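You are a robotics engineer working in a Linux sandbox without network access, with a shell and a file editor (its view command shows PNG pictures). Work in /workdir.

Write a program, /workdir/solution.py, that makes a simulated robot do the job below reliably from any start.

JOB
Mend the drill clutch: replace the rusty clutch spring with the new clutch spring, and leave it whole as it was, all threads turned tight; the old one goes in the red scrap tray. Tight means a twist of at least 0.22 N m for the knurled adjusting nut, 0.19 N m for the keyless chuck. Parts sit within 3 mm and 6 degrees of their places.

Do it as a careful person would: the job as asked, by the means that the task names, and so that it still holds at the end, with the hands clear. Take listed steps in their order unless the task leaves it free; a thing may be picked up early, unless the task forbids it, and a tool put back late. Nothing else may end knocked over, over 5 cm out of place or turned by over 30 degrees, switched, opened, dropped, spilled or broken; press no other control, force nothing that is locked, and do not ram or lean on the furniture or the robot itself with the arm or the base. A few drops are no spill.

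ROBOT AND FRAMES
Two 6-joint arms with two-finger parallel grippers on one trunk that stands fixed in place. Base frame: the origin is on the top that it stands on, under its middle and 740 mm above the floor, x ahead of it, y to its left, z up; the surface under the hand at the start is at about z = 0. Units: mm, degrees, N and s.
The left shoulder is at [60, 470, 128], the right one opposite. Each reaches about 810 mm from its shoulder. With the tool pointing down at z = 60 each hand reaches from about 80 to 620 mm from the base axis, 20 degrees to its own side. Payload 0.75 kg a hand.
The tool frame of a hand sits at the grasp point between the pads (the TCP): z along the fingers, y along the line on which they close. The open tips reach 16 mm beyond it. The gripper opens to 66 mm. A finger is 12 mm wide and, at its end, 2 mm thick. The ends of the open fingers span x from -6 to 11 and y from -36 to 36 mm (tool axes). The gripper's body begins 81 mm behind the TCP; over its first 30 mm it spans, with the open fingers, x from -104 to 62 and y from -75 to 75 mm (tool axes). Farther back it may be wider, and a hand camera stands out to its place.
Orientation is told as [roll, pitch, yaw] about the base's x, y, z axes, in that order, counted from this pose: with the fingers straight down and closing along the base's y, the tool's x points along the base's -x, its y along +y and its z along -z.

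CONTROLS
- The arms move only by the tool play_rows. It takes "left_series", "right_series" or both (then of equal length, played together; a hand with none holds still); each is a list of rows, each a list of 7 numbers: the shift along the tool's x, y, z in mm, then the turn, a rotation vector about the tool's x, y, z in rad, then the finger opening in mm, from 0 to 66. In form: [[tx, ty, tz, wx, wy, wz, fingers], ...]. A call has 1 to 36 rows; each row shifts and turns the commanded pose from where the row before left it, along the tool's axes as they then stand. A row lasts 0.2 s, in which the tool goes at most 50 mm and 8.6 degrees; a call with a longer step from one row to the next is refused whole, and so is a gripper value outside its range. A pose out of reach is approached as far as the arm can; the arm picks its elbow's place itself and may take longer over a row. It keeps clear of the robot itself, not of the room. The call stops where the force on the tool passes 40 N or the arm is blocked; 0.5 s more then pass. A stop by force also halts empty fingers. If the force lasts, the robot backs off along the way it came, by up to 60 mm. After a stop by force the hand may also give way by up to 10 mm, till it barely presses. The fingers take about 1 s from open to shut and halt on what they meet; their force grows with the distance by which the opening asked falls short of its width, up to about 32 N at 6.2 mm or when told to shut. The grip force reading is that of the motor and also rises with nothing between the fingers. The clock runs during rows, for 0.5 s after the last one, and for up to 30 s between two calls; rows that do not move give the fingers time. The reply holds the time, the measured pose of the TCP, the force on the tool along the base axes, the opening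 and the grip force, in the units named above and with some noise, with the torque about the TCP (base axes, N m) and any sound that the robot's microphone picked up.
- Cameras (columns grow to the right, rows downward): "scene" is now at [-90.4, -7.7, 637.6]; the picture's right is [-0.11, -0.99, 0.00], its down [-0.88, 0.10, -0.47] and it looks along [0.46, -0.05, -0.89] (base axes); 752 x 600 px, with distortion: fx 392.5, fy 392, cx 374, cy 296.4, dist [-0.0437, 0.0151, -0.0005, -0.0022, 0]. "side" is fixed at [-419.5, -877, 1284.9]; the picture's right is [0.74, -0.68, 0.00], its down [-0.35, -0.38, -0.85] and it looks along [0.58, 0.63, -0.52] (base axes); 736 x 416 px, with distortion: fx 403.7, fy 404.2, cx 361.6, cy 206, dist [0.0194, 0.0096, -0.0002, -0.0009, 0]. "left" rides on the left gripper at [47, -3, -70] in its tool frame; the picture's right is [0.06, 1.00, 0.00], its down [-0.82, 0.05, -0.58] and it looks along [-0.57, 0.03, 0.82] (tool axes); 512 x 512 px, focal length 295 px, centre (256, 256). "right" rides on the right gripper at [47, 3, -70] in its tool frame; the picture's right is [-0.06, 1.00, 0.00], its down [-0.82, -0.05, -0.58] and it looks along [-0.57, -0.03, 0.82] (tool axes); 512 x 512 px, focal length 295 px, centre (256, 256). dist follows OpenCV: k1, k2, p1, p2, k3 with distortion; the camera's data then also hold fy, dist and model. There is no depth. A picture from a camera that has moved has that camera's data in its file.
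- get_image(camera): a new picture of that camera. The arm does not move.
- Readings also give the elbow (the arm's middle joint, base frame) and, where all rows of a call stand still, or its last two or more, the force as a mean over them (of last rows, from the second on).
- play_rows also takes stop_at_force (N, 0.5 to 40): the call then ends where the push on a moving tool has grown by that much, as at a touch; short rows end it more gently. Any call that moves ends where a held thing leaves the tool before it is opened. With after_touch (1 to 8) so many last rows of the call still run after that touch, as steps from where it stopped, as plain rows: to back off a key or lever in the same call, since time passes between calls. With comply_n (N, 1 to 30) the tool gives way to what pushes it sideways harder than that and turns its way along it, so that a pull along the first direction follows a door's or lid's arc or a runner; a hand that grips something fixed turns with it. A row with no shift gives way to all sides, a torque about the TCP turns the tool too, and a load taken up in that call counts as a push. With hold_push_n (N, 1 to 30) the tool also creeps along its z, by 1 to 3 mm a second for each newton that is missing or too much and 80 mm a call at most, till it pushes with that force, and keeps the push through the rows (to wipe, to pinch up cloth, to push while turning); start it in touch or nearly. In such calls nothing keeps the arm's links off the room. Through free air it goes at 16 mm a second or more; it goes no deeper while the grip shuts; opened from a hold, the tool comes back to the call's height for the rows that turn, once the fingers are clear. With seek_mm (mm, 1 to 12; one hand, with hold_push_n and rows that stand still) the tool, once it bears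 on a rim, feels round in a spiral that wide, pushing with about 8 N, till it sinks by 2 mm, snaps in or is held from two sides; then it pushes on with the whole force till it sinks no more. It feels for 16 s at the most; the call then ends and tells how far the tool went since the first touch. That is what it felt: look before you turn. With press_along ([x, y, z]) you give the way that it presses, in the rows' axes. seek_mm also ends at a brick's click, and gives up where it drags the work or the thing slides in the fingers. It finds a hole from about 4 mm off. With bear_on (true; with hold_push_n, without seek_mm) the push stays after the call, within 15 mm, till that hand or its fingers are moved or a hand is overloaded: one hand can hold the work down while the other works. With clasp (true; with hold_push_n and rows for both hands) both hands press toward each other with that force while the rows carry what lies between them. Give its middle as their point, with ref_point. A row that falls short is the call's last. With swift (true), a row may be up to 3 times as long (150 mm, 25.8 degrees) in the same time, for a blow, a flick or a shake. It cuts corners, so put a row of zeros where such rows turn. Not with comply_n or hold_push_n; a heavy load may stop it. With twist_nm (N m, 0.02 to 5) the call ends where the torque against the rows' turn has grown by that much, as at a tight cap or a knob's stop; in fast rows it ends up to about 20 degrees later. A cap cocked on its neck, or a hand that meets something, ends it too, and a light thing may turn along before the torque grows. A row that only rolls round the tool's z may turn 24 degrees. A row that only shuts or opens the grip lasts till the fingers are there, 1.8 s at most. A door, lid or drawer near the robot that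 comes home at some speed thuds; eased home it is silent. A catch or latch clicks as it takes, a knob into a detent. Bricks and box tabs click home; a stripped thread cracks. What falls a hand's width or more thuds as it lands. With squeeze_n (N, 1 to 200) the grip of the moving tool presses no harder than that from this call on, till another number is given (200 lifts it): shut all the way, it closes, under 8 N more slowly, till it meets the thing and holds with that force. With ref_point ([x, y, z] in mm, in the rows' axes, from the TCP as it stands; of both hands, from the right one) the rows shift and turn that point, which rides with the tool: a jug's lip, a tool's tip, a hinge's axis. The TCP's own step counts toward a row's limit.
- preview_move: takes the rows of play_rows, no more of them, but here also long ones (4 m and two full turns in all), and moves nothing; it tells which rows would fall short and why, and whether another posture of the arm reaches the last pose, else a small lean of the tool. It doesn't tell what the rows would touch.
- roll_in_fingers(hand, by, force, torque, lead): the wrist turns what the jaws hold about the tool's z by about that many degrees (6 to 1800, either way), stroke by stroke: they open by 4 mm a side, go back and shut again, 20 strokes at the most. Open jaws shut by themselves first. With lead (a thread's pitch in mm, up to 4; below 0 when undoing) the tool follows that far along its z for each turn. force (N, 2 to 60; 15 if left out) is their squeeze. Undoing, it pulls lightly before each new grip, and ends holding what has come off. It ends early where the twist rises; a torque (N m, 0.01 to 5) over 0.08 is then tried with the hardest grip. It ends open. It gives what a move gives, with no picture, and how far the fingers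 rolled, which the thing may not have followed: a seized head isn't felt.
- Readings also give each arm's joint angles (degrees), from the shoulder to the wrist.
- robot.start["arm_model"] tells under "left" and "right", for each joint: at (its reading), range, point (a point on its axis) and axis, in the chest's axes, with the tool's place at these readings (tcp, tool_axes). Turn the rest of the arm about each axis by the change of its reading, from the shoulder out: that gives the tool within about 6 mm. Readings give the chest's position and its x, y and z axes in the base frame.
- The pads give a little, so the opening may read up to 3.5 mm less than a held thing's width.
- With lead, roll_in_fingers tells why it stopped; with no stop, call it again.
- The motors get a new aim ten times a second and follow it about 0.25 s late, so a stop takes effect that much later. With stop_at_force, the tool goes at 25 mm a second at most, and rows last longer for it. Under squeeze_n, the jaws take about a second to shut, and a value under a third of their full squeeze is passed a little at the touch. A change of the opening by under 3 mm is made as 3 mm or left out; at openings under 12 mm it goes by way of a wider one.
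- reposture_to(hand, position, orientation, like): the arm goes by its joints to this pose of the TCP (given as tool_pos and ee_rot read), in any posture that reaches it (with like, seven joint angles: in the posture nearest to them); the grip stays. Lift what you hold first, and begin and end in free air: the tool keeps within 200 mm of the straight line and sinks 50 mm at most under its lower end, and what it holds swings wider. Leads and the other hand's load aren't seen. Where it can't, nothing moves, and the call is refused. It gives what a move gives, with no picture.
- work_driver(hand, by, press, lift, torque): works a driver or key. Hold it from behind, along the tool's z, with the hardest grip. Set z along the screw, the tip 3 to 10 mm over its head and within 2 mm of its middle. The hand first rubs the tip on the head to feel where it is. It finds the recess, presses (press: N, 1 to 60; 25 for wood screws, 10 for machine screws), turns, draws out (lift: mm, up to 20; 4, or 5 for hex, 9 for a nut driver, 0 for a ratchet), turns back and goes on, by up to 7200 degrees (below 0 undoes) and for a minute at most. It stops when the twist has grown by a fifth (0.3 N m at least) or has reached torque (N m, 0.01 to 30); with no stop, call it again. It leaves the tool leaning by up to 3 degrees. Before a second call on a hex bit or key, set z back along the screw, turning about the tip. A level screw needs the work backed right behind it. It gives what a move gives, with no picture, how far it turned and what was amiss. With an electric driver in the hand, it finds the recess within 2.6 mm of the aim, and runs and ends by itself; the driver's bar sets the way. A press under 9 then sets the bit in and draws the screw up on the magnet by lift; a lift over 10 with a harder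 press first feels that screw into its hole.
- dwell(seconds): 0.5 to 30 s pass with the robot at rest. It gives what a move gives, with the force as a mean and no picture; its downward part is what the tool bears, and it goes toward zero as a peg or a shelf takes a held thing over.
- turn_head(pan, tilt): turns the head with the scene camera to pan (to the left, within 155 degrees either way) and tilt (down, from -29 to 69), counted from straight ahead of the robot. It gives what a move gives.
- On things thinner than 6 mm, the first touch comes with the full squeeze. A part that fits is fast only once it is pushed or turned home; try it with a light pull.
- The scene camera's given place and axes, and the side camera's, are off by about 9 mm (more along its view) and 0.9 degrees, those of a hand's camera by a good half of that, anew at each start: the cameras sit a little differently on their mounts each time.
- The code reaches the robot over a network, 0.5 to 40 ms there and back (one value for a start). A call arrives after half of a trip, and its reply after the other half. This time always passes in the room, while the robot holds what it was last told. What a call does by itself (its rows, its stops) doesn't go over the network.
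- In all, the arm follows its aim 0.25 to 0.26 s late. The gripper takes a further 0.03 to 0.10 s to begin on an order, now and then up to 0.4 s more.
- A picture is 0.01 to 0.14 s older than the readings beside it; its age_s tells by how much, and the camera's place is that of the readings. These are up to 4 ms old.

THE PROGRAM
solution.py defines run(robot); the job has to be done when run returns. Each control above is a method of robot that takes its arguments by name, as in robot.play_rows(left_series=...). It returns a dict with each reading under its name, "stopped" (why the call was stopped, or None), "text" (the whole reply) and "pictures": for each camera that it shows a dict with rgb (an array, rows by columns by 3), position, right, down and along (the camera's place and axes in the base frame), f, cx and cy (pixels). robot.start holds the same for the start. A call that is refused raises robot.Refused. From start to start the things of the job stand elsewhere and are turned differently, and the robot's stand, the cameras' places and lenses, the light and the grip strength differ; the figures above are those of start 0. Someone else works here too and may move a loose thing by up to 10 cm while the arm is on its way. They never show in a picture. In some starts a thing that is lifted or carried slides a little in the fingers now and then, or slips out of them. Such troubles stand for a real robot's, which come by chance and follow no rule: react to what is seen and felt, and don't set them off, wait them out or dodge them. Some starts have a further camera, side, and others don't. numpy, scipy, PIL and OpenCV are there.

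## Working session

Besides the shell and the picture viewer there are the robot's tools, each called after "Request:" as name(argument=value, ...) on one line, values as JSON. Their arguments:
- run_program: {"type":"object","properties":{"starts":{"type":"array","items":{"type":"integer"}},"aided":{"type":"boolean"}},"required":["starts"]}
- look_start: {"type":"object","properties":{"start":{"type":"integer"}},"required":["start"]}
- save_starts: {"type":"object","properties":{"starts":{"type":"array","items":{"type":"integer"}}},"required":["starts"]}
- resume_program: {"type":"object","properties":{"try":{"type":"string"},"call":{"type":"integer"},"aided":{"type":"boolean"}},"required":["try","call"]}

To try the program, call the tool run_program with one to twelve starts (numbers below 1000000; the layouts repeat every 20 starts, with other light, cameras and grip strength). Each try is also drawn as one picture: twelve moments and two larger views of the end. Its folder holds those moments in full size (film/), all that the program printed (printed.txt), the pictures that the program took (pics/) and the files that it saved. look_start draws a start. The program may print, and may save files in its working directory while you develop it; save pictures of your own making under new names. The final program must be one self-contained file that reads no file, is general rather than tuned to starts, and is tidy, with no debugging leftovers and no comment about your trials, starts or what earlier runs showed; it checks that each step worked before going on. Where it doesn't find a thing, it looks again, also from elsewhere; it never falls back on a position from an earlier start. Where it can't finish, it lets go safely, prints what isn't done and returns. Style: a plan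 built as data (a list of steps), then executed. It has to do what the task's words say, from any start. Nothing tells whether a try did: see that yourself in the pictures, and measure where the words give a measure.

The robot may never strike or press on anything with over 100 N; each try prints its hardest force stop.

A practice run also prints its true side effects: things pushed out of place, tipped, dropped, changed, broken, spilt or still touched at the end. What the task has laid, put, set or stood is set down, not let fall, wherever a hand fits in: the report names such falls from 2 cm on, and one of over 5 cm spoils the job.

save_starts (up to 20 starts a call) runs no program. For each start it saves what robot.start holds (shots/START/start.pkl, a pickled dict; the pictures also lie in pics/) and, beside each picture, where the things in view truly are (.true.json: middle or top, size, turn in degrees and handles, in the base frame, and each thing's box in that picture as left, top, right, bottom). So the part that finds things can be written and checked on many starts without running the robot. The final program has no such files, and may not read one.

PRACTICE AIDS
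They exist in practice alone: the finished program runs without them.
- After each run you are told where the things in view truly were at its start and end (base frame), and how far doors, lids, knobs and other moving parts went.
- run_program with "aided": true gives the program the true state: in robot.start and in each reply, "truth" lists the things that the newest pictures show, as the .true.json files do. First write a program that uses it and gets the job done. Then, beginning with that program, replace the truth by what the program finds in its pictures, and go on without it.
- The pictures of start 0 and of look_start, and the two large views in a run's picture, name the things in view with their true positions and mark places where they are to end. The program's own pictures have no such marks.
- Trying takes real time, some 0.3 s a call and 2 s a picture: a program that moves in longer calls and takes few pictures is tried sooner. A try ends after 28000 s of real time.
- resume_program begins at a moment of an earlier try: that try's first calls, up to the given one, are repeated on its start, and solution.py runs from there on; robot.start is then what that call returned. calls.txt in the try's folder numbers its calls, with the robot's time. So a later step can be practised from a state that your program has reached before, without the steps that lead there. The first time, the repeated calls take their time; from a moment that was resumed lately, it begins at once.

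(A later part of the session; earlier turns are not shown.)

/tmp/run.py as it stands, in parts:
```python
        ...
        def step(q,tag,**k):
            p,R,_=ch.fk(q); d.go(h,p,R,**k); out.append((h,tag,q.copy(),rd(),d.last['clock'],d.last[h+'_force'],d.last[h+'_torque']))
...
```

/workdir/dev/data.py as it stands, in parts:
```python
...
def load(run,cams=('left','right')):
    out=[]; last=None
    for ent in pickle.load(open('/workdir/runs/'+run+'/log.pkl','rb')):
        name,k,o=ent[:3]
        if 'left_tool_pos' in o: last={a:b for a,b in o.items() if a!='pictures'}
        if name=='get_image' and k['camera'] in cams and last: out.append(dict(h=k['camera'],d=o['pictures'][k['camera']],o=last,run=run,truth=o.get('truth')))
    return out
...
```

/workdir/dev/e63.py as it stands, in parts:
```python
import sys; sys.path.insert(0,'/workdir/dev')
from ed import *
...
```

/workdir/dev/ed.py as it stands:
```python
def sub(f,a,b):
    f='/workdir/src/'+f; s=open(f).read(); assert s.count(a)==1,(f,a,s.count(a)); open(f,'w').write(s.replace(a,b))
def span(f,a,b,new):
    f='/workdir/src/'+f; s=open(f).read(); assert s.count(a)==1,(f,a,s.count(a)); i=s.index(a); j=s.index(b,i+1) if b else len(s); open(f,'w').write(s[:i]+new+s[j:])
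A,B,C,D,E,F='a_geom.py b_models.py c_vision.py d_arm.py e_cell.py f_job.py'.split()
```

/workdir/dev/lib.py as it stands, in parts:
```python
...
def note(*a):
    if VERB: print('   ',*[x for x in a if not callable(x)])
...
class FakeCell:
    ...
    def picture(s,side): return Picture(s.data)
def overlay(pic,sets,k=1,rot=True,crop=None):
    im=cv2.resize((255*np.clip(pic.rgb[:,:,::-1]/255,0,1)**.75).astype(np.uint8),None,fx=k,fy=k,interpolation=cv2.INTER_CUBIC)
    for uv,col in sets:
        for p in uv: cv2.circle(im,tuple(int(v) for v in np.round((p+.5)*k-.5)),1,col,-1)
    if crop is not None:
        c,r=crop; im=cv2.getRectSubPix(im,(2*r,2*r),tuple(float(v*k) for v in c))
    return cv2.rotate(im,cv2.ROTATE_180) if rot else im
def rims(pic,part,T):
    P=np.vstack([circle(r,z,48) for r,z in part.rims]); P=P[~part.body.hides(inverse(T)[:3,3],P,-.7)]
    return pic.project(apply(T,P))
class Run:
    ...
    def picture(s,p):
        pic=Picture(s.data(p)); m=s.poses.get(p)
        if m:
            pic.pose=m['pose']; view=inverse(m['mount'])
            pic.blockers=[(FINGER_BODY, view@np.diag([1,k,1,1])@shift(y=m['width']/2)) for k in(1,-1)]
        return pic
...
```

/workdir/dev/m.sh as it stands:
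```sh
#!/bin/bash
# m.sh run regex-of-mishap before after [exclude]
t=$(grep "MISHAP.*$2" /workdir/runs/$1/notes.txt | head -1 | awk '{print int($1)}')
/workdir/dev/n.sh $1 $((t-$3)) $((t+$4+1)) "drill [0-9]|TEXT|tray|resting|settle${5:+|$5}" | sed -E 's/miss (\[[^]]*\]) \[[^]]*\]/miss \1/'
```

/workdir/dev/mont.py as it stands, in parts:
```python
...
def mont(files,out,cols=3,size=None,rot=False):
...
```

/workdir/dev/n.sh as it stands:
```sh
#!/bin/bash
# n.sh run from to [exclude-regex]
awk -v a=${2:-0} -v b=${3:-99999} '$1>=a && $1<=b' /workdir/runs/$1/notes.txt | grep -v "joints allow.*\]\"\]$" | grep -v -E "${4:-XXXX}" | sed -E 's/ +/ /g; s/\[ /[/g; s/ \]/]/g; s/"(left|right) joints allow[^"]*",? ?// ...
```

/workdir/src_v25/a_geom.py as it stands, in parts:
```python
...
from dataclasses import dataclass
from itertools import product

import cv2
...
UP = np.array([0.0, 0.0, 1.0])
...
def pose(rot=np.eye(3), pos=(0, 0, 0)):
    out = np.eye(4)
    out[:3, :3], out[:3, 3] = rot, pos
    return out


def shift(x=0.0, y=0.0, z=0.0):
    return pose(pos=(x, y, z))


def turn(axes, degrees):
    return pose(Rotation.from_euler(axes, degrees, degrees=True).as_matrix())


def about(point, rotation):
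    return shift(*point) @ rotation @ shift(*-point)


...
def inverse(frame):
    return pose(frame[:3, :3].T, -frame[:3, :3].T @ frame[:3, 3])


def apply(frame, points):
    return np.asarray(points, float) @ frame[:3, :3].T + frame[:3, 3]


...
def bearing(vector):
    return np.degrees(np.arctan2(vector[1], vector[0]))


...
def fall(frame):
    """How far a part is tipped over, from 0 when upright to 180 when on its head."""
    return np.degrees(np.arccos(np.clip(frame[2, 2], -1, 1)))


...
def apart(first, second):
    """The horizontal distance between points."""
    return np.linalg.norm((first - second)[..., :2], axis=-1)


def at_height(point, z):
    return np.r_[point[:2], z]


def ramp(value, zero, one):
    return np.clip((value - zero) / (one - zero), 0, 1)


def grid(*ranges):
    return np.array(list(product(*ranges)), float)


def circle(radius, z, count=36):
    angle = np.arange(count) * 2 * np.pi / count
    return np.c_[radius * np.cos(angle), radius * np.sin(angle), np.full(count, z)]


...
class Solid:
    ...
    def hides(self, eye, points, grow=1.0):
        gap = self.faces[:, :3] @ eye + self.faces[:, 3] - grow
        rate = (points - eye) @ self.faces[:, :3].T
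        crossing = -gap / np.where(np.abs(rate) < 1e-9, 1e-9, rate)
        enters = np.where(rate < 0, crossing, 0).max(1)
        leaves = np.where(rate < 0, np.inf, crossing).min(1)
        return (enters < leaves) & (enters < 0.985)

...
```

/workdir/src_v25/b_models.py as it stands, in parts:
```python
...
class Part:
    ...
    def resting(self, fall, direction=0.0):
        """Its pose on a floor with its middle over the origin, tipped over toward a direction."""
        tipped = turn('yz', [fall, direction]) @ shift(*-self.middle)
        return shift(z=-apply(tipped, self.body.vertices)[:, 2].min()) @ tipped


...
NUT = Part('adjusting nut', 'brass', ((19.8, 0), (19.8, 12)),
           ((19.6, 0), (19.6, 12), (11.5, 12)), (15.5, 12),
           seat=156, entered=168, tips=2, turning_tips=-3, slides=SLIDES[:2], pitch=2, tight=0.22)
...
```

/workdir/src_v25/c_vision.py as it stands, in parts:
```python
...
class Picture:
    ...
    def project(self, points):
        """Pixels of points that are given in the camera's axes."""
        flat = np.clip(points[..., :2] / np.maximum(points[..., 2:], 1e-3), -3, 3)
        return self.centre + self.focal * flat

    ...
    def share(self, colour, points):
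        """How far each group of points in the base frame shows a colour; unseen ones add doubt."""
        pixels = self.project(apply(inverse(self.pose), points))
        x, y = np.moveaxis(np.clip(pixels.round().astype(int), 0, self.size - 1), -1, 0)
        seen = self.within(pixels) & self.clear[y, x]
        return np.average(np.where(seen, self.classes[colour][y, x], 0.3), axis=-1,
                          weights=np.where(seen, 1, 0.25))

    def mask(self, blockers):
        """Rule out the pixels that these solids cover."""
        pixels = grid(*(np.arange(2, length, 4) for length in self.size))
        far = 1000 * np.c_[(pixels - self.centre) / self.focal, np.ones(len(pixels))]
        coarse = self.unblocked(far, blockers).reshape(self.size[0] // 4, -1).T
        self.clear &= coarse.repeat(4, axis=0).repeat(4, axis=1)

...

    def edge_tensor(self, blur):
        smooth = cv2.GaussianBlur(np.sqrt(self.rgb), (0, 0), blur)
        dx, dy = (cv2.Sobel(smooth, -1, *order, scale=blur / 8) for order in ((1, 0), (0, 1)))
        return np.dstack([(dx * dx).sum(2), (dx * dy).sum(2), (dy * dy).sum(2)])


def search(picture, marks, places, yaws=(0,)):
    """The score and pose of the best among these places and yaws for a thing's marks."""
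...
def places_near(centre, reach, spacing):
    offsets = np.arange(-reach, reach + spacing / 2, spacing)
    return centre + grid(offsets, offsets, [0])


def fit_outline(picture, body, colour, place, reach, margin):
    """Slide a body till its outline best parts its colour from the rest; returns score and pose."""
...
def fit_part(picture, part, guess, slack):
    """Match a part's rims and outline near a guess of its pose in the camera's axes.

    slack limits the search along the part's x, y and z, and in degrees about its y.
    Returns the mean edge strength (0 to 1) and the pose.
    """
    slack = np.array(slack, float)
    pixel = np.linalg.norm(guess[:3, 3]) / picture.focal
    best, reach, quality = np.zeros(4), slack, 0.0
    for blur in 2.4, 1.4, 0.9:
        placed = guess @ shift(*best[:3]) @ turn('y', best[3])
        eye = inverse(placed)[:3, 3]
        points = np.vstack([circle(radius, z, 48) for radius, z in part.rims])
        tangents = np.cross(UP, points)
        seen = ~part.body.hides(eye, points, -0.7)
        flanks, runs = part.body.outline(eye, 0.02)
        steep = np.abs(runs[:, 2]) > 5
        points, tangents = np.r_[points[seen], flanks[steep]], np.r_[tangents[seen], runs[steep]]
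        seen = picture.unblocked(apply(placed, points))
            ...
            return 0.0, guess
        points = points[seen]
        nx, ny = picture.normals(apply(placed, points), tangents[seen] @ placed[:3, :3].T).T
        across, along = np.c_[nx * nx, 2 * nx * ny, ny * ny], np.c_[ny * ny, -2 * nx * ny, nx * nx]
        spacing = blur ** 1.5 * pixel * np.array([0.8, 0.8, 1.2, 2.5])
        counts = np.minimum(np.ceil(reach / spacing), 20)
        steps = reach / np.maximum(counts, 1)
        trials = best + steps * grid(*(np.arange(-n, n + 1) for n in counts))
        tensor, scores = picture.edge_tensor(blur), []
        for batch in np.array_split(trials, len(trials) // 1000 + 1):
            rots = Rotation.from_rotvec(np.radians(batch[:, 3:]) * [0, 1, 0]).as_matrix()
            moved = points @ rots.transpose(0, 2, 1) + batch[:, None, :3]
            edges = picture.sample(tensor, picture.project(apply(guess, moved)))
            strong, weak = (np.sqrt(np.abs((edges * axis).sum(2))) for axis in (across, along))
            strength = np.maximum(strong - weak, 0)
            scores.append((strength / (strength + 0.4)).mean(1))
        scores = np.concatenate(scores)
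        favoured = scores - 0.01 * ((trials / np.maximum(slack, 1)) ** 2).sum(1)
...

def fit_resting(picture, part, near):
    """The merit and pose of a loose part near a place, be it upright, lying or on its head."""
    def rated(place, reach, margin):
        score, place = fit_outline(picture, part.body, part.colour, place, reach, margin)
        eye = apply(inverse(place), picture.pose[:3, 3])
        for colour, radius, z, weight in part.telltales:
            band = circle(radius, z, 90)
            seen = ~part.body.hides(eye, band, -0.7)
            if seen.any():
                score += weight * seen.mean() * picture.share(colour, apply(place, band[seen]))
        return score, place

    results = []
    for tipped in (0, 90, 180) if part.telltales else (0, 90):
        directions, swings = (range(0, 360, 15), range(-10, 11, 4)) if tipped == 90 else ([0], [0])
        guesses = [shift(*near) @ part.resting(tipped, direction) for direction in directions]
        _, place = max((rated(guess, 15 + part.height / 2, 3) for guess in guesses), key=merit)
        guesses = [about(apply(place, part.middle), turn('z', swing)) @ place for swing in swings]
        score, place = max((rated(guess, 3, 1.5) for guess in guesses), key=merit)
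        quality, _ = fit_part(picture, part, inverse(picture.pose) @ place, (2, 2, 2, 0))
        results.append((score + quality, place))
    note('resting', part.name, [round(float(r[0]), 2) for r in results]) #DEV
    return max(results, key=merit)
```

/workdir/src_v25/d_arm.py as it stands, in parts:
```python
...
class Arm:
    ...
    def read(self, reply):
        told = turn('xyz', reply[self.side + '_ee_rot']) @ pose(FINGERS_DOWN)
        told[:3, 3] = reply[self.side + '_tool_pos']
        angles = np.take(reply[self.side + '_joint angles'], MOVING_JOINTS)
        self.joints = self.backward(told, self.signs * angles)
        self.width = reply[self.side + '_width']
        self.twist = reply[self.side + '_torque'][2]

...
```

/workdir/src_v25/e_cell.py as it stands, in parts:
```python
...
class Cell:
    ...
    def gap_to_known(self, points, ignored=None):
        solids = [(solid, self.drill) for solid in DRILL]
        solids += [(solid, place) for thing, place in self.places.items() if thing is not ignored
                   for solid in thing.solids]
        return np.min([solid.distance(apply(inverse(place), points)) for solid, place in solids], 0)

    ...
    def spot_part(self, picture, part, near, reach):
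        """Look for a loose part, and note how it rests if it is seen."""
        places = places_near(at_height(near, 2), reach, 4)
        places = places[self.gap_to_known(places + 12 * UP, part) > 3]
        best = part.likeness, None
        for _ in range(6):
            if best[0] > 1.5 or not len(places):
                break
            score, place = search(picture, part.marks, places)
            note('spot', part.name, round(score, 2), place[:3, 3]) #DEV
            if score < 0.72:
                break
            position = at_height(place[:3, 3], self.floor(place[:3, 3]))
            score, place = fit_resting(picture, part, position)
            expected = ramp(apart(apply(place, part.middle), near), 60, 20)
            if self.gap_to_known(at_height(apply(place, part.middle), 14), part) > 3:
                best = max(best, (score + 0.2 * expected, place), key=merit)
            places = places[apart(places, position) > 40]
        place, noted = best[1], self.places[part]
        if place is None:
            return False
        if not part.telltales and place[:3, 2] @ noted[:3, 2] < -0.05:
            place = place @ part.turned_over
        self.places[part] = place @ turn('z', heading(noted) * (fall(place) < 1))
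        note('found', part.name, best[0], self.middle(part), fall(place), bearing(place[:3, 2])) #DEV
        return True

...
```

Request:
run_program(starts=[1000,1001,1002,1003,1004,1005,1006,1007,1008,1009,1010,1011])

```text
start 1000: the program ran to its end; ended at 615 s after 421 calls; force stops 0; side effects: none; picture: runs/048_start1000/film.png
truly, at the start (base frame, mm): clutch spring middle [145.0, 151.0, 12.0], turned -62.0 degrees; clutch collar middle [230.0, 0.0, 154.0], turned -90.0 degrees; keyless chuck middle [230.0, 0.0, 206.0], turned -90.0 degrees; red scrap tray top [240.0, -200.0, 4.0], turned -90.0 degrees; leaflet middle [473.0, 371.0, 133.0], turned -79.0 degrees; scrap tray middle [240.0, -200.0, 13.0], turned -90.0 degrees
truly, at the end (base frame, mm): clutch spring middle [229.0, 0.0, 148.0], turned 3.0 degrees; knurled adjusting nut middle [230.0, 0.0, 162.0], turned -62.0 degrees; clutch collar middle [230.0, 0.0, 154.0], turned -90.0 degrees; keyless chuck middle [230.0, 0.0, 206.0], turned 9.0 degrees; rusty clutch spring middle [240.0, -200.0, 12.0], turned -119.0 degrees; red scrap tray top [240.0, -200.0, 4.0], turned -90.0 degrees; leaflet middle [473.0, 371.0, 133.0], turned -79.0 degrees; scrap tray middle [240.0, -200.0, 13.0], turned -90.0 degrees
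The new spring is in, the drill is whole and tight, and the old spring is scrapped.
clock 615.3 calls 421 pics 73 cpu 36

start 1001: the program ran to its end; ended at 590 s after 398 calls; force stops 0; side effects: none; picture: runs/048_start1001/film.png
truly, at the start (base frame, mm): clutch spring middle [220.0, 87.0, 12.0], turned -72.0 degrees; clutch collar middle [280.0, -100.0, 154.0], turned -90.0 degrees; keyless chuck middle [280.0, -100.0, 206.0], turned -90.0 degrees; red scrap tray top [290.0, -300.0, 4.0], turned -90.0 degrees; scrap tray middle [290.0, -300.0, 13.0], turned -90.0 degrees
truly, at the end (base frame, mm): clutch spring middle [279.0, -101.0, 148.0], turned -57.0 degrees; clutch collar middle [280.0, -100.0, 154.0], turned -90.0 degrees; keyless chuck middle [280.0, -100.0, 206.0], turned 68.0 degrees; rusty clutch spring middle [291.0, -301.0, 12.0], turned -113.0 degrees; red scrap tray top [290.0, -300.0, 4.0], turned -90.0 degrees; scrap tray middle [290.0, -300.0, 13.0], turned -90.0 degrees
The new spring is in, the drill is whole and tight, and the old spring is scrapped.
clock 590.0 calls 398 pics 73 cpu 38

start 1002: the program ran to its end; ended at 664 s after 460 calls; force stops 0; side effects: none; picture: runs/048_start1002/film.png
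truly, at the start (base frame, mm): clutch spring middle [220.0, 258.0, 12.0], turned -108.0 degrees; clutch collar middle [180.0, 100.0, 154.0], turned -90.0 degrees; keyless chuck middle [180.0, 100.0, 206.0], turned -90.0 degrees; red scrap tray top [190.0, -100.0, 4.0], turned -90.0 degrees; leaflet middle [454.0, 416.0, 133.0], turned -91.0 degrees; spares tray middle [220.0, 258.0, 6.0], turned -108.0 degrees
truly, at the end (base frame, mm): clutch spring middle [180.0, 101.0, 148.0], turned -158.0 degrees; clutch collar middle [180.0, 100.0, 154.0], turned -91.0 degrees; keyless chuck middle [180.0, 100.0, 206.0], turned 74.0 degrees; rusty clutch spring middle [189.0, -101.0, 12.0], turned -93.0 degrees; red scrap tray top [190.0, -100.0, 4.0], turned -90.0 degrees; leaflet middle [454.0, 416.0, 133.0], turned -91.0 degrees; spares tray middle [220.0, 258.0, 6.0], turned -108.0 degrees
Setback: the adjusting nut slid in the fingers.
Setback: the fingers missed the new spring.
The new spring is in, the drill is whole and tight, and the old spring is scrapped.
clock 664.3 calls 460 pics 84 cpu 41

start 1003: the program ran to its end; ended at 583 s after 400 calls; force stops 0; side effects: none; picture: runs/048_start1003/film.png
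truly, at the start (base frame, mm): clutch spring middle [162.0, 99.0, 12.0], turned -98.0 degrees; clutch collar middle [180.0, -50.0, 154.0], turned -90.0 degrees; keyless chuck middle [180.0, -50.0, 206.0], turned -90.0 degrees; red scrap tray top [190.0, -250.0, 4.0], turned -90.0 degrees; scrap tray middle [190.0, -250.0, 13.0], turned -90.0 degrees; leaflet middle [523.0, 180.0, 133.0], turned -83.0 degrees
truly, at the end (base frame, mm): clutch spring middle [180.0, -51.0, 148.0], turned -119.0 degrees; clutch collar middle [180.0, -50.0, 154.0], turned -90.0 degrees; keyless chuck middle [180.0, -50.0, 206.0], turned 52.0 degrees; rusty clutch spring middle [190.0, -250.0, 12.0], turned -90.0 degrees; red scrap tray top [190.0, -250.0, 4.0], turned -90.0 degrees; scrap tray middle [190.0, -250.0, 13.0], turned -90.0 degrees; leaflet middle [523.0, 180.0, 133.0], turned -83.0 degrees
The new spring is in, the drill is whole and tight, and the old spring is scrapped.
clock 583.2 calls 400 pics 73 cpu 37

start 1004: the program ran to its end; ended at 769 s after 524 calls; force stops 0; side effects: none; picture: runs/048_start1004/film.png
truly, at the start (base frame, mm): clutch spring middle [240.0, 191.0, 12.0], turned -65.0 degrees; clutch collar middle [280.0, 0.0, 154.0], turned -90.0 degrees; keyless chuck middle [280.0, 0.0, 206.0], turned -90.0 degrees; red scrap tray top [290.0, -200.0, 4.0], turned -90.0 degrees; leaflet middle [482.0, 367.0, 133.0], turned -91.0 degrees; scrap tray middle [290.0, -200.0, 13.0], turned -90.0 degrees; spares tray middle [240.0, 191.0, 6.0], turned -65.0 degrees
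truly, at the end (base frame, mm): clutch spring middle [280.0, -1.0, 148.0], turned -139.0 degrees; knurled adjusting nut middle [280.0, 0.0, 162.0], turned -145.0 degrees; clutch collar middle [280.0, 0.0, 154.0], turned -90.0 degrees; keyless chuck middle [280.0, 0.0, 206.0], turned 12.0 degrees; rusty clutch spring middle [288.0, -201.0, 12.0], turned -117.0 degrees; red scrap tray top [290.0, -200.0, 4.0], turned -90.0 degrees; leaflet middle [482.0, 367.0, 133.0], turned -91.0 degrees; scrap tray middle [290.0, -200.0, 13.0], turned -90.0 degrees; spares tray middle [240.0, 191.0, 6.0], turned -65.0 degrees
Setback: the right arm was stopped: stopped in row 5 (right hand): the held thing left the tool; the commanded pose is now the measured one.
Setback: the adjusting nut did not find its place on the spindle.
The new spring is in, the drill is whole and tight, and the old spring is scrapped.
clock 769.1 calls 524 pics 100 cpu 53

start 1005: the program ran to its end; ended at 593 s after 396 calls; force stops 0; side effects: none; picture: runs/048_start1005/film.png
truly, at the start (base frame, mm): clutch spring middle [246.0, 335.0, 12.0], turned -105.0 degrees; clutch collar middle [180.0, 100.0, 154.0], turned -90.0 degrees; keyless chuck middle [180.0, 100.0, 206.0], turned -90.0 degrees; red scrap tray top [190.0, -100.0, 4.0], turned -90.0 degrees; leaflet middle [458.0, 399.0, 133.0], turned -95.0 degrees; spares tray middle [246.0, 335.0, 6.0], turned -105.0 degrees
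truly, at the end (base frame, mm): clutch spring middle [181.0, 101.0, 148.0], turned -172.0 degrees; clutch collar middle [180.0, 100.0, 154.0], turned -91.0 degrees; keyless chuck middle [180.0, 100.0, 206.0], turned 50.0 degrees; rusty clutch spring middle [191.0, -95.0, 12.0], turned -94.0 degrees; red scrap tray top [190.0, -100.0, 4.0], turned -90.0 degrees; leaflet middle [458.0, 399.0, 133.0], turned -95.0 degrees; spares tray middle [246.0, 335.0, 6.0], turned -105.0 degrees
The new spring is in, the drill is whole and tight, and the old spring is scrapped.
clock 593.1 calls 396 pics 73 cpu 38

start 1006: the program ran to its end; ended at 627 s after 420 calls; force stops 0; side effects: none; picture: runs/048_start1006/film.png
truly, at the start (base frame, mm): clutch spring middle [128.0, 177.0, 12.0], turned -117.0 degrees; clutch collar middle [130.0, -50.0, 154.0], turned -90.0 degrees; keyless chuck middle [130.0, -50.0, 206.0], turned -90.0 degrees; red scrap tray top [140.0, -250.0, 4.0], turned -90.0 degrees; leaflet middle [408.0, 240.0, 133.0], turned -106.0 degrees; scrap tray middle [140.0, -250.0, 13.0], turned -90.0 degrees
truly, at the end (base frame, mm): clutch spring middle [130.0, -49.0, 148.0], turned -153.0 degrees; knurled adjusting nut middle [130.0, -50.0, 162.0], turned -92.0 degrees; clutch collar middle [130.0, -50.0, 154.0], turned -91.0 degrees; keyless chuck middle [130.0, -50.0, 206.0], turned 50.0 degrees; rusty clutch spring middle [141.0, -248.0, 12.0], turned -86.0 degrees; red scrap tray top [140.0, -250.0, 4.0], turned -90.0 degrees; leaflet middle [408.0, 240.0, 133.0], turned -106.0 degrees; scrap tray middle [140.0, -250.0, 13.0], turned -90.0 degrees
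The new spring is in, the drill is whole and tight, and the old spring is scrapped.
clock 627.1 calls 420 pics 73 cpu 39

start 1007: the program ran to its end; ended at 723 s after 492 calls; force stops 0; side effects: none; picture: runs/048_start1007/film.png
truly, at the start (base frame, mm): clutch spring middle [275.0, 213.0, 12.0], turned -60.0 degrees; clutch collar middle [180.0, 50.0, 154.0], turned -90.0 degrees; keyless chuck middle [180.0, 50.0, 206.0], turned -90.0 degrees; red scrap tray top [190.0, -150.0, 4.0], turned -90.0 degrees; spares tray middle [275.0, 213.0, 6.0], turned -60.0 degrees; leaflet middle [511.0, 344.0, 133.0], turned -101.0 degrees
truly, at the end (base frame, mm): clutch collar middle [180.0, 50.0, 154.0], turned -90.0 degrees; keyless chuck middle [180.0, 50.0, 206.0], turned -45.0 degrees; rusty clutch spring middle [189.0, -149.0, 12.0], turned -99.0 degrees; red scrap tray top [190.0, -150.0, 4.0], turned -90.0 degrees; leaflet middle [511.0, 344.0, 133.0], turned -101.0 degrees; spares tray middle [275.0, 213.0, 6.0], turned -60.0 degrees
Setback: the left arm was stopped: stopped in row 7 (left hand): the held thing left the tool; the commanded pose is now the measured one.
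The new spring is in, the drill is whole and tight, and the old spring is scrapped.
clock 723.3 calls 492 pics 94 cpu 50

start 1008: the program ran to its end; ended at 616 s after 427 calls; force stops 0; side effects: none; picture: runs/048_start1008/film.png
truly, at the start (base frame, mm): clutch spring middle [407.0, 96.0, 12.0], turned -115.0 degrees; clutch collar middle [280.0, -100.0, 154.0], turned -90.0 degrees; keyless chuck middle [280.0, -100.0, 206.0], turned -90.0 degrees; red scrap tray top [290.0, -300.0, 4.0], turned -90.0 degrees; scrap tray middle [290.0, -300.0, 13.0], turned -90.0 degrees
truly, at the end (base frame, mm): clutch spring middle [280.0, -101.0, 148.0], turned -137.0 degrees; knurled adjusting nut middle [280.0, -100.0, 162.0], turned -84.0 degrees; clutch collar middle [280.0, -100.0, 154.0], turned -90.0 degrees; keyless chuck middle [280.0, -100.0, 206.0], turned 10.0 degrees; rusty clutch spring middle [287.0, -300.0, 12.0], turned -113.0 degrees; red scrap tray top [290.0, -300.0, 4.0], turned -90.0 degrees; scrap tray middle [290.0, -300.0, 13.0], turned -90.0 degrees
The new spring is in, the drill is whole and tight, and the old spring is scrapped.
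clock 616.1 calls 427 pics 73 cpu 37

start 1009: the program ran to its end; ended at 598 s after 412 calls; force stops 0; side effects: none; picture: runs/048_start1009/film.png
truly, at the start (base frame, mm): clutch spring middle [151.0, 64.0, 12.0], turned -75.0 degrees; clutch collar middle [180.0, -100.0, 154.0], turned -90.0 degrees; keyless chuck middle [180.0, -100.0, 206.0], turned -90.0 degrees; red scrap tray top [190.0, -300.0, 4.0], turned -90.0 degrees; leaflet middle [412.0, 230.0, 133.0], turned -87.0 degrees; scrap tray middle [190.0, -300.0, 13.0], turned -90.0 degrees
truly, at the end (base frame, mm): clutch spring middle [180.0, -100.0, 148.0], turned -85.0 degrees; clutch collar middle [180.0, -100.0, 154.0], turned -90.0 degrees; keyless chuck middle [180.0, -100.0, 206.0], turned 68.0 degrees; rusty clutch spring middle [188.0, -302.0, 12.0], turned -125.0 degrees; red scrap tray top [190.0, -300.0, 4.0], turned -90.0 degrees; leaflet middle [412.0, 230.0, 133.0], turned -87.0 degrees; scrap tray middle [190.0, -300.0, 13.0], turned -90.0 degrees
The new spring is in, the drill is whole and tight, and the old spring is scrapped.
clock 597.5 calls 412 pics 74 cpu 38

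start 1010: the program ran to its end; ended at 409 s after 221 calls; force stops 0; side effects: none; picture: runs/048_start1010/film.png
truly, at the start (base frame, mm): clutch spring middle [330.0, 254.0, 12.0], turned -68.0 degrees; clutch collar middle [230.0, 50.0, 154.0], turned -90.0 degrees; keyless chuck middle [230.0, 50.0, 206.0], turned -90.0 degrees; red scrap tray top [240.0, -150.0, 4.0], turned -90.0 degrees; spares tray middle [330.0, 254.0, 6.0], turned -68.0 degrees; leaflet middle [585.0, 335.0, 133.0], turned -79.0 degrees
truly, at the end (base frame, mm): clutch spring middle [330.0, 254.0, 12.0], turned -68.0 degrees; knurled adjusting nut middle [305.0, 212.0, 17.0], turned -77.0 degrees; clutch collar middle [173.0, 245.0, 20.0], turned -86.0 degrees; keyless chuck middle [54.0, 189.0, 32.0], turned 39.0 degrees; rusty clutch spring middle [230.0, 50.0, 148.0], turned -90.0 degrees; red scrap tray top [240.0, -150.0, 4.0], turned -90.0 degrees; spares tray middle [330.0, 254.0, 6.0], turned -68.0 degrees; leaflet middle [585.0, 335.0, 133.0], turned -79.0 degrees
Setback: the left arm was stopped: stopped in row 7 (left hand): the held thing left the tool; the commanded pose is now the measured one.
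Setback: the adjusting nut is no longer where it was.
Setback: the adjusting nut is no longer where it was.
Setback: the adjusting nut is no longer where it was.
Setback: the adjusting nut is no longer where it was.
Setback: the adjusting nut is no longer where it was.
Setback: the adjusting nut is no longer where it was.
Setback: the adjusting nut is no longer where it was.
Setback: the adjusting nut is no longer where it was.
Could not set the nut aside: it went wrong again and again.
Not done: set the nut aside; put the rusty spring in the scrap tray; put the new spring on; put the nut on; screw the nut tight; put the collar on; press the collar home; put the chuck on; screw the chuck tight.
clock 408.7 calls 221 pics 61 cpu 46

start 1011: the program ran to its end; ended at 623 s after 412 calls; force stops 0; side effects: none; picture: runs/048_start1011/film.png
truly, at the start (base frame, mm): clutch spring middle [202.0, 289.0, 12.0], turned -97.0 degrees; clutch collar middle [180.0, 100.0, 154.0], turned -90.0 degrees; keyless chuck middle [180.0, 100.0, 206.0], turned -90.0 degrees; red scrap tray top [190.0, -100.0, 4.0], turned -90.0 degrees; leaflet middle [459.0, 392.0, 133.0], turned -94.0 degrees; spares tray middle [202.0, 289.0, 6.0], turned -97.0 degrees
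truly, at the end (base frame, mm): clutch collar middle [180.0, 100.0, 154.0], turned -90.0 degrees; keyless chuck middle [180.0, 100.0, 206.0], turned 34.0 degrees; rusty clutch spring middle [191.0, -99.0, 12.0], turned -91.0 degrees; red scrap tray top [190.0, -100.0, 4.0], turned -90.0 degrees; leaflet middle [459.0, 392.0, 133.0], turned -94.0 degrees; spares tray middle [202.0, 289.0, 6.0], turned -97.0 degrees
The new spring is in, the drill is whole and tight, and the old spring is scrapped.
clock 622.9 calls 412 pics 73 cpu 37
```

```bash
cd /workdir; W=160 bash dev/m.sh 048_start1010 'held thing' 8 40 'spot|finger fix|hold\?|fingers 66' | head -40; grep resting runs/048_start1010/notes.txt | head -8; python3 - <<'E'
import pickle,cv2,numpy as np
st,log,show,poses,bare=pickle.load(open('runs/048_start1010/log.pkl','rb'))
pics=[o for n,k,o in log if n=='get_image']
ims=[cv2.imdecode(list(pics[p]['pictures'].values())[0]['rgb'],1)[...,::-1] for p in (27,28,29,30,31,32)]
cv2.imwrite('pics/a.png',np.vstack([np.hstack(ims[:3]),np.hstack(ims[3:])]))
E
```

```text
 242.6 c143 p25 fingers 0 38.60 [240.7 46.8 170.3]
 243.7 c144 p25 roll left 31.79 31.40 [239.6 48.9 169.6] [-0.1 0.3 -0. 0.1 -0.2 0.4] w 38.60 T 0.00
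 244.6 c145 p25 move left 2 [239.2 49.4 180.1] miss [-0.6 0.6 0.1]
 246.0 c146 p25 move left 4 [239.7 48.7 193.8] miss [-0.1 -0.1 -1.2]
 246.0 c147 p26 hold adjusting nut 0.62 [1.6 -0. 20.9] change [0.7 -0. -2.6] -1.97
 246.0 c147 p26 ===== set the nut aside
 246.0 c147 p26 roomiest left -8.21 4.90 [331.7 449.9 4.9] roll 0.00 lean -1.91 fall 0.00
 249.3 c148 p26 move left 21 [351.4 235.7 193.8] miss [21.4 -214.3 148.8] stopped in row 7 (left hand): the held thing left the tool; the co
 249.3 c148 p26 MISHAP the left arm was stopped: stopped in row 7 (left hand): the held thing left the tool; the commanded pose is now the measured one
 250.9 c149 p26 fingers 59.60 59.70 [352.4 235.5 198.8]
 253.9 c152 p26 move left 5 [305.7 271.5 202.8] miss [-0.9 0.7 -0.2]
 256.4 c154 p27 move left 7 [250.8 314.6 290.4] miss [-0.8 0.5 0.4]
 259.1 c156 p28 move left 5 [357.8 367.2 290.3] miss [-0.4 -0.6 0.3]
 262.5 c158 p29 move left 9 [223.5 196.5 289.7] miss [-1.2 -0.9 -0.3]
 262.5 c159 p30 found adjusting nut 1.53 [314.4 211.2 10.] 0.00 0.00
 262.5 c159 p30 roomiest left 8.32 2.24 [315.5 207.4 6.6] roll -29.86 lean 8.00 fall 0.00
 268.1 c160 p30 move left 18 [316. 207.4 40.] miss [0.5 0. -1.]
 268.1 c161 p31 MISHAP the adjusting nut is no longer where it was
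 271.8 c162 p31 move left 13 [274.1 252.1 204.] miss [0.1 0.7 1.]
 274.3 c164 p32 move left 7 [224. 300.3 289.3] miss [-0.2 -0.3 -0.7]
 276.8 c166 p33 move left 5 [335.4 337.8 290.] miss [1.2 -0.5 -0.]
 280.1 c168 p34 move left 8 [187.7 190.4 290.4] miss [0.3 0.2 0.4]
 280.1 c169 p35 found adjusting nut 1.58 [315.9 211.2 10.] 0.00 0.00
 280.1 c169 p35 roomiest left 11.13 2.42 [315.1 214.1 6.] roll 149.76 lean -0.00 fall 0.00
 289.1 c170 p35 move left 35 [314.2 214.5 42.] miss [-1. 0.4 1.]
 289.1 c171 p36 MISHAP the adjusting nut is no longer where it was
 253.9 c153 p27  resting adjusting nut [1.5, 1.19]
 256.4 c155 p28  resting adjusting nut [1.44, 1.28]
 259.1 c157 p29  resting adjusting nut [1.49, 1.13]
 262.5 c159 p30  resting adjusting nut [1.45, 1.23]
 268.1 c161 p31  resting adjusting nut [1.28, 1.06]
 271.8 c163 p32  resting adjusting nut [1.48, 1.23]
 274.3 c165 p33  resting adjusting nut [1.41, 1.31]
 276.8 c167 p34  resting adjusting nut [1.5, 1.05]
```

View /workdir/pics/a.png

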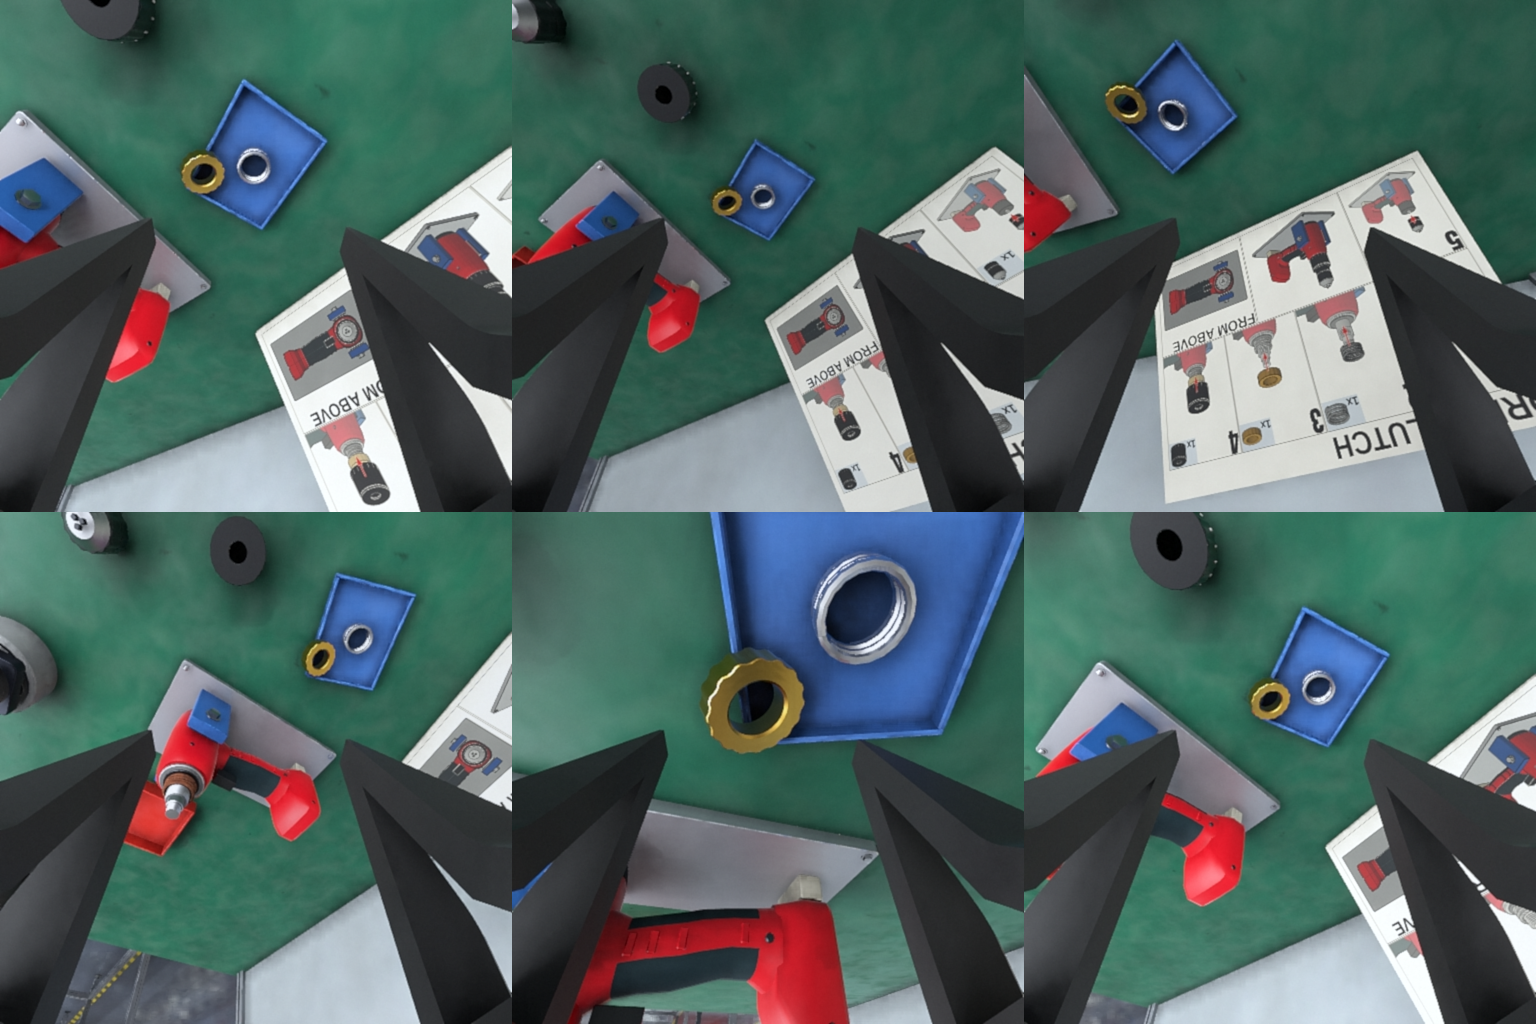

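```bash
cd /workdir; cat > dev/an56.py <<'E'
import glob,re,numpy as np
n=0
for f in sorted(glob.glob('runs/0[2-4]*/notes.txt')):
    L=open(f).read().splitlines(); n+=1; step=''; last=''
    for i,l in enumerate(L):
        if '=====' in l: step=l.split('=====')[1].strip()[:22]
        if 'fingers 0 ' in l: last=l
        m=re.search(r'move (\w+) (\d+) \[([^\]]*)\].*stopped in row (\d+).*held thing',l)
        if m:
            p=np.array(m.group(3).split(),float); q=np.array(re.search(r'\[([^\]]*)\]',last).group(1).split(),float)
            print(f[5:18].ljust(14),step.ljust(22),'row %s/%s'%(m.group(4),m.group(2)),p.round(),'moved',(p-q).round(),'after %.0fs'%(float(l.split()[0])-float(last.split()[0])))
print(n)
E
python3 dev/an56.py | tail -42;  W=150 bash dev/m.sh 048_start1002 'missed the new' 9 1 'spot|finger fix|hold\?|fingers 66' | tail -9; W=150 bash dev/m.sh 048_start1004 'held thing' 3 8 'spot|finger fix|hold\?|fingers 66' | tail -6
```

```text
022_start13/n  set the nut aside      row 3/33 [287. -64. 190.] moved [ 26. -39.  19.] after 9s
024_start13/n  put the nut on         row 7/20 [ 305. -394.  195.] moved [ -4.  -3. 192.] after 4s
025_start10/n  put the nut on         row 5/19 [270. 391. 147.] moved [ -1.   1. 147.] after 4s
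025_start3/no  unscrew the adjusting  row 4/4 [173. -54. 196.] moved [ 0. -4. 26.] after 4s
025_start3/no  put the new spring on  row 6/12 [154.  93. 182.] moved [  1.  -6. 176.] after 4s
026_start15/n                         row 4/4 [ 99. 162.  30.] moved [-0.  0. 25.] after 3s
026_start4/no                         row 7/16 [181.  74. 194.] moved [-112.   66.   -1.] after 6s
029_start7/no  set the chuck aside    row 5/16 [-70. 160. 148.] moved [  3.   2. 132.] after 4s
043_start43/n  put the chuck on       row 7/16 [   1. -208.  202.] moved [  1.  -0. 189.] after 4s
043_start45/n  unscrew the adjusting  row 4/4 [182.  92. 195.] moved [-1.  3. 24.] after 4s
043_start48/n  put the nut on         row 18/19 [ 488. -294.   49.] moved [ 1.  2. 33.] after 5s
043_start51/n  set the nut aside      row 4/4 [269. 508.  36.] moved [ 1. -0. 34.] after 2s
044_start71/n  put the nut on         row 5/36 [148. 719. 143.] moved [ -4.   3. 142.] after 4s
044_start73/n  unscrew the adjusting  row 4/4 [ 364. -375.   26.] moved [-2. -1. 24.] after 2s
045_start45/n  put the nut on         row 5/43 [118. 241. 103.] moved [ 5.  3. 98.] after 4s
045_start51/n  put the new spring on  row 5/14 [192. 287. 142.] moved [ -9.   6. 134.] after 4s
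045_start51/n  put the nut on         row 4/4 [148. 780.  40.] moved [-5. -1. 31.] after 2s
045_start51/n  put the nut on         row 36/37 [ 93. 780.  44.] moved [-56.  -1.  42.] after 36s
045_start65/n  set the nut aside      row 4/4 [192. 239.  49.] moved [ 0. -4. 32.] after 1s
045_start71/n  unscrew the adjusting  row 4/4 [171.  96. 195.] moved [-1.  3. 25.] after 4s
045_start71/n  set the nut aside      row 5/44 [313. 341. 104.] moved [-3. -5. 99.] after 4s
045_start71/n  put the nut on         row 4/4 [309. 346.  36.] moved [-4. -5. 31.] after 2s
045_start71/n  put the nut on         row 1/40 [298. 239.  40.] moved [-2.  3. 35.] after 4s
046_start51/n  set the nut aside      row 4/4 [294. 322.  43.] moved [ -5. -11.  31.] after 2s
046_start71/n  set the nut aside      row 5/56 [298. 566. 102.] moved [ 0. -7. 97.] after 4s
048_start1004  set the nut aside      row 5/26 [ 396. -132.  193.] moved [ 111. -133.   22.] after 7s
048_start1007  set the chuck aside    row 7/15 [ 55. 172. 196.] moved [-140.  124.    3.] after 7s
048_start1010  set the nut aside      row 7/21 [351. 236. 194.] moved [111. 189.  24.] after 7s
120
 353.8 c237 p48 move left 9 [163.2 109.6 144.] miss [-0.1 0.5 -2.]
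 355.9 c239 p48 move left 4 [163.3 108.5 136.2] miss [-0. -0.6 -1.8]
 357.7 c241 p48 fingers 52 52.20 [164.4 104.8 140.]
 357.7 c242 p49 match new spring 0.53 [163.3 109.1 140.] [163. 109.5 140.5]
 359.4 c243 p49 fingers 0 36.20 [164.6 104.7 139.5]
 359.4 c243 p49 MISHAP the fingers missed the new spring
 252.1 c155 p26 move right 26 [395.6 -132.5 193.4] miss [5.6 407.5 148.4] stopped in row 5 (right hand): the held thing left the t
 252.1 c155 p26 MISHAP the right arm was stopped: stopped in row 5 (right hand): the held thing left the tool; the commanded pose is now the measured 
 253.6 c156 p26 fingers 59.60 59.50 [396.9 -130.9 197.6]
 257.0 c159 p26 move right 5 [356.2 -173.8 202.5] miss [-0.1 -0.1 -0.5]
 257.0 c160 p27 found adjusting nut 1.74 [299.6 -94.5 6.] 0.00 0.00
 257.0 c160 p27 roomiest right 18.71 2.23 [299.7 -88.5 5.7] roll 30.17 lean 32.00 fall 0.00
```

```bash
cd /workdir; cat > dev/e64.py <<'E'
import sys; sys.path.insert(0,'/workdir/dev')
from ed import *
sub(C,"""    def edge_tensor(self, blur):
        smooth = cv2.GaussianBlur(np.sqrt(self.rgb), (0, 0), blur)
        dx, dy = (cv2.Sobel(smooth, -1, *order, scale=blur / 8) for order in ((1, 0), (0, 1)))
        return np.dstack([(dx * dx).sum(2), (dx * dy).sum(2), (dy * dy).sum(2)])
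""","""    @cached_property
    def edge_tensors(self):
        \"\"\"The products of the gradients for each blur, from coarse to fine.\"\"\"
        tensors = {}
        for blur in 2.4, 1.4, 0.9:
            smooth = cv2.GaussianBlur(np.sqrt(self.rgb), (0, 0), blur)
            dx, dy = (cv2.Sobel(smooth, -1, *order, scale=blur / 8) for order in ((1, 0), (0, 1)))
            tensors[blur] = np.dstack([(dx * dx).sum(2), (dx * dy).sum(2), (dy * dy).sum(2)])
        return tensors
""")
sub(A,"from itertools import product\n","from functools import cached_property\nfrom itertools import product\n")
sub(C,"    for blur in 2.4, 1.4, 0.9:\n        placed","    for blur, tensor in picture.edge_tensors.items():\n        placed")
sub(C,"        tensor, scores = picture.edge_tensor(blur), []\n","        scores = []\n")
span(C,"def fit_resting(",None,'''def fit_colours(picture, part, guesses, reach, margin):
    """Scores and poses for guesses of a loose part, each slid onto its colours, the best first."""
    fits = []
    for guess in guesses:
        score, place = fit_outline(picture, part.body, part.colour, guess, reach, margin)
        eye = apply(inverse(place), picture.pose[:3, 3])
        for colour, radius, z, weight in part.telltales:
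            band = circle(radius, z, 90)
            seen = ~part.body.hides(eye, band, -0.7)
            if seen.any():
                score += weight * seen.mean() * picture.share(colour, apply(place, band[seen]))
        fits.append((score, place))
    return sorted(fits, key=merit, reverse=True)


def fit_resting(picture, part, near):
    """Merits and poses of a part on a floor near a place: upright, lying and on its head."""
    for tipped in (0, 90, 180) if part.telltales else (0, 90):
        directions, swings = (range(0, 360, 15), range(-10, 11, 4)) if tipped == 90 else ([0], [0])
        guesses = [shift(*near) @ part.resting(tipped, direction) for direction in directions]
        _, place = fit_colours(picture, part, guesses, 15 + part.height / 2, 3)[0]
        guesses = [about(apply(place, part.middle), turn('z', swing)) @ place for swing in swings]
        score, place = fit_colours(picture, part, guesses, 3, 1.5)[0]
        yield score + fit_part(picture, part, inverse(picture.pose) @ place, (2, 2, 2, 0))[0], place


def fit_leaning(picture, part, level):
    """Merits and poses of a part that is propped up on something, starting from a level pose."""
    middle = apply(level, part.middle)
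    sight = picture.pose[:3, 3] - middle
    guesses = [shift(*sight * rise / sight[2]) @ about(middle, turn('xy', tilts)) @ level
               for rise, *tilts in grid((0, 7, 14), range(-45, 46, 15), range(-45, 46, 15))]
    for _, place in fit_colours(picture, part, guesses, 6, 2)[:4]:
        seen = inverse(picture.pose) @ place
        for slack in [(3, 3, 5, 12)] * 2 + [(1.5, 1.5, 3, 6)] * 2:
            quality, seen = fit_part(picture, part, seen @ turn('z', 90), slack)
        score, _ = fit_colours(picture, part, [picture.pose @ seen], 0, 1.5)[0]
        yield score + quality - 0.1, picture.pose @ seen
''')
span(E,"        places = places[self.gap_to_known(places + 12 * UP, part) > 3]","        best = part.likeness, None","""        places = places[self.gap_to_known(places + 28 * UP, part) > 0]
        for other in self.places:
            if isinstance(other, Part) and other is not part:
                places = places[apart(places, self.middle(other)) > other.radius + 6]
""")
span(E,"            score, place = fit_resting(picture, part, position)","            places = places[apart(places, position) > 40]","""            fits = list(fit_resting(picture, part, position))
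            if self.gap_to_known(position + 5 * UP, part) < part.radius + part.height / 2:
                fits += [fit for _, level in fits for fit in fit_leaning(picture, part, level)]
            note('resting', part.name, [(round(float(s), 2), round(fall(p))) for s, p in fits[:3] + sorted(fits[3:], key=merit)[-2:]]) #DEV
            score, place = max(fits, key=merit)
            expected = ramp(apart(apply(place, part.middle), near), 60, 20)
            best = max(best, (score + 0.2 * expected, place), key=merit)
""")
E
python3 dev/e64.py; cat > dev/an57.py <<'E'
from lib import *
R=Run('048_start1010'); ims=[]
for p in (27,28,30,31,36,41,46,51):
    pic=R.picture(p); pic.mask(pic.blockers); t=time.time()
    sc,pl=search(pic,NUT.marks,places_near(np.array([315,211,2.]),30,4))
    f=list(fit_resting(pic,NUT,at_height(pl[:3,3],4)))
    g=[x for _,l in f for x in fit_leaning(pic,NUT,l)]
    g.sort(key=merit,reverse=True)
    print(p,[round(float(x[0]),2) for x in f],[(round(float(s),2),round(fall(T)),round(bearing(T[:3,2])),apply(T,NUT.middle).round()) for s,T in g[:3]],'%.1fs'%(time.time()-t))
    T=inverse(pic.pose)@g[0][1]
    ims.append(np.ascontiguousarray(overlay(pic,[(rims(pic,NUT,T),(255,0,255))],k=3,crop=(pic.project(T[:3,3]),190))))
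mont(ims,'/workdir/pics/a.png',4)
E
cd dev; python3 an57.py | sed 's/array//g'
```

```text
27 [1.51, 1.15] [(1.52, 16, 24, ([312., 210.,   9.])), (1.45, 9, 5, ([313., 211.,   8.])), (1.43, 13, 2, ([311., 212.,  12.]))] 1.8s
28 [1.45, 1.29] [(1.43, 24, 38, ([312., 210.,  10.])), (1.42, 21, 25, ([312., 211.,  11.])), (1.4, 13, -13, ([314., 210.,   7.]))] 1.2s
30 [1.44, 1.22] [(1.49, 22, 29, ([313., 212.,   9.])), (1.41, 20, 17, ([312., 213.,  11.])), (1.41, 15, 5, ([313., 213.,   9.]))] 1.3s
31 [1.29, 1.12] [(1.47, 21, 28, ([310., 212.,  15.])), (1.2, 34, 99, ([310., 212.,  15.])), (1.2, 73, 107, ([309., 214.,  17.]))] 2.7s
36 [1.34, 1.0] [(1.52, 19, 16, ([309., 214.,  13.])), (1.16, 59, -100, ([312., 217.,  17.])), (1.15, 45, -98, ([310., 220.,   9.]))] 2.6s
41 [1.29, 1.13] [(1.49, 21, 29, ([310., 212.,  14.])), (1.25, 32, 97, ([310., 212.,  15.])), (1.2, 56, 129, ([315., 208.,  13.]))] 2.7s
46 [1.41, 1.27] [(1.38, 30, 47, ([313., 209.,   9.])), (1.36, 25, 37, ([312., 210.,  10.])), (1.34, 14, -16, ([314., 212.,   7.]))] 1.2s
51 [1.44, 1.29] [(1.42, 21, 20, ([313., 212.,  11.])), (1.38, 28, 41, ([313., 210.,  10.])), (1.38, 23, 36, ([313., 211.,  10.]))] 1.1s
```

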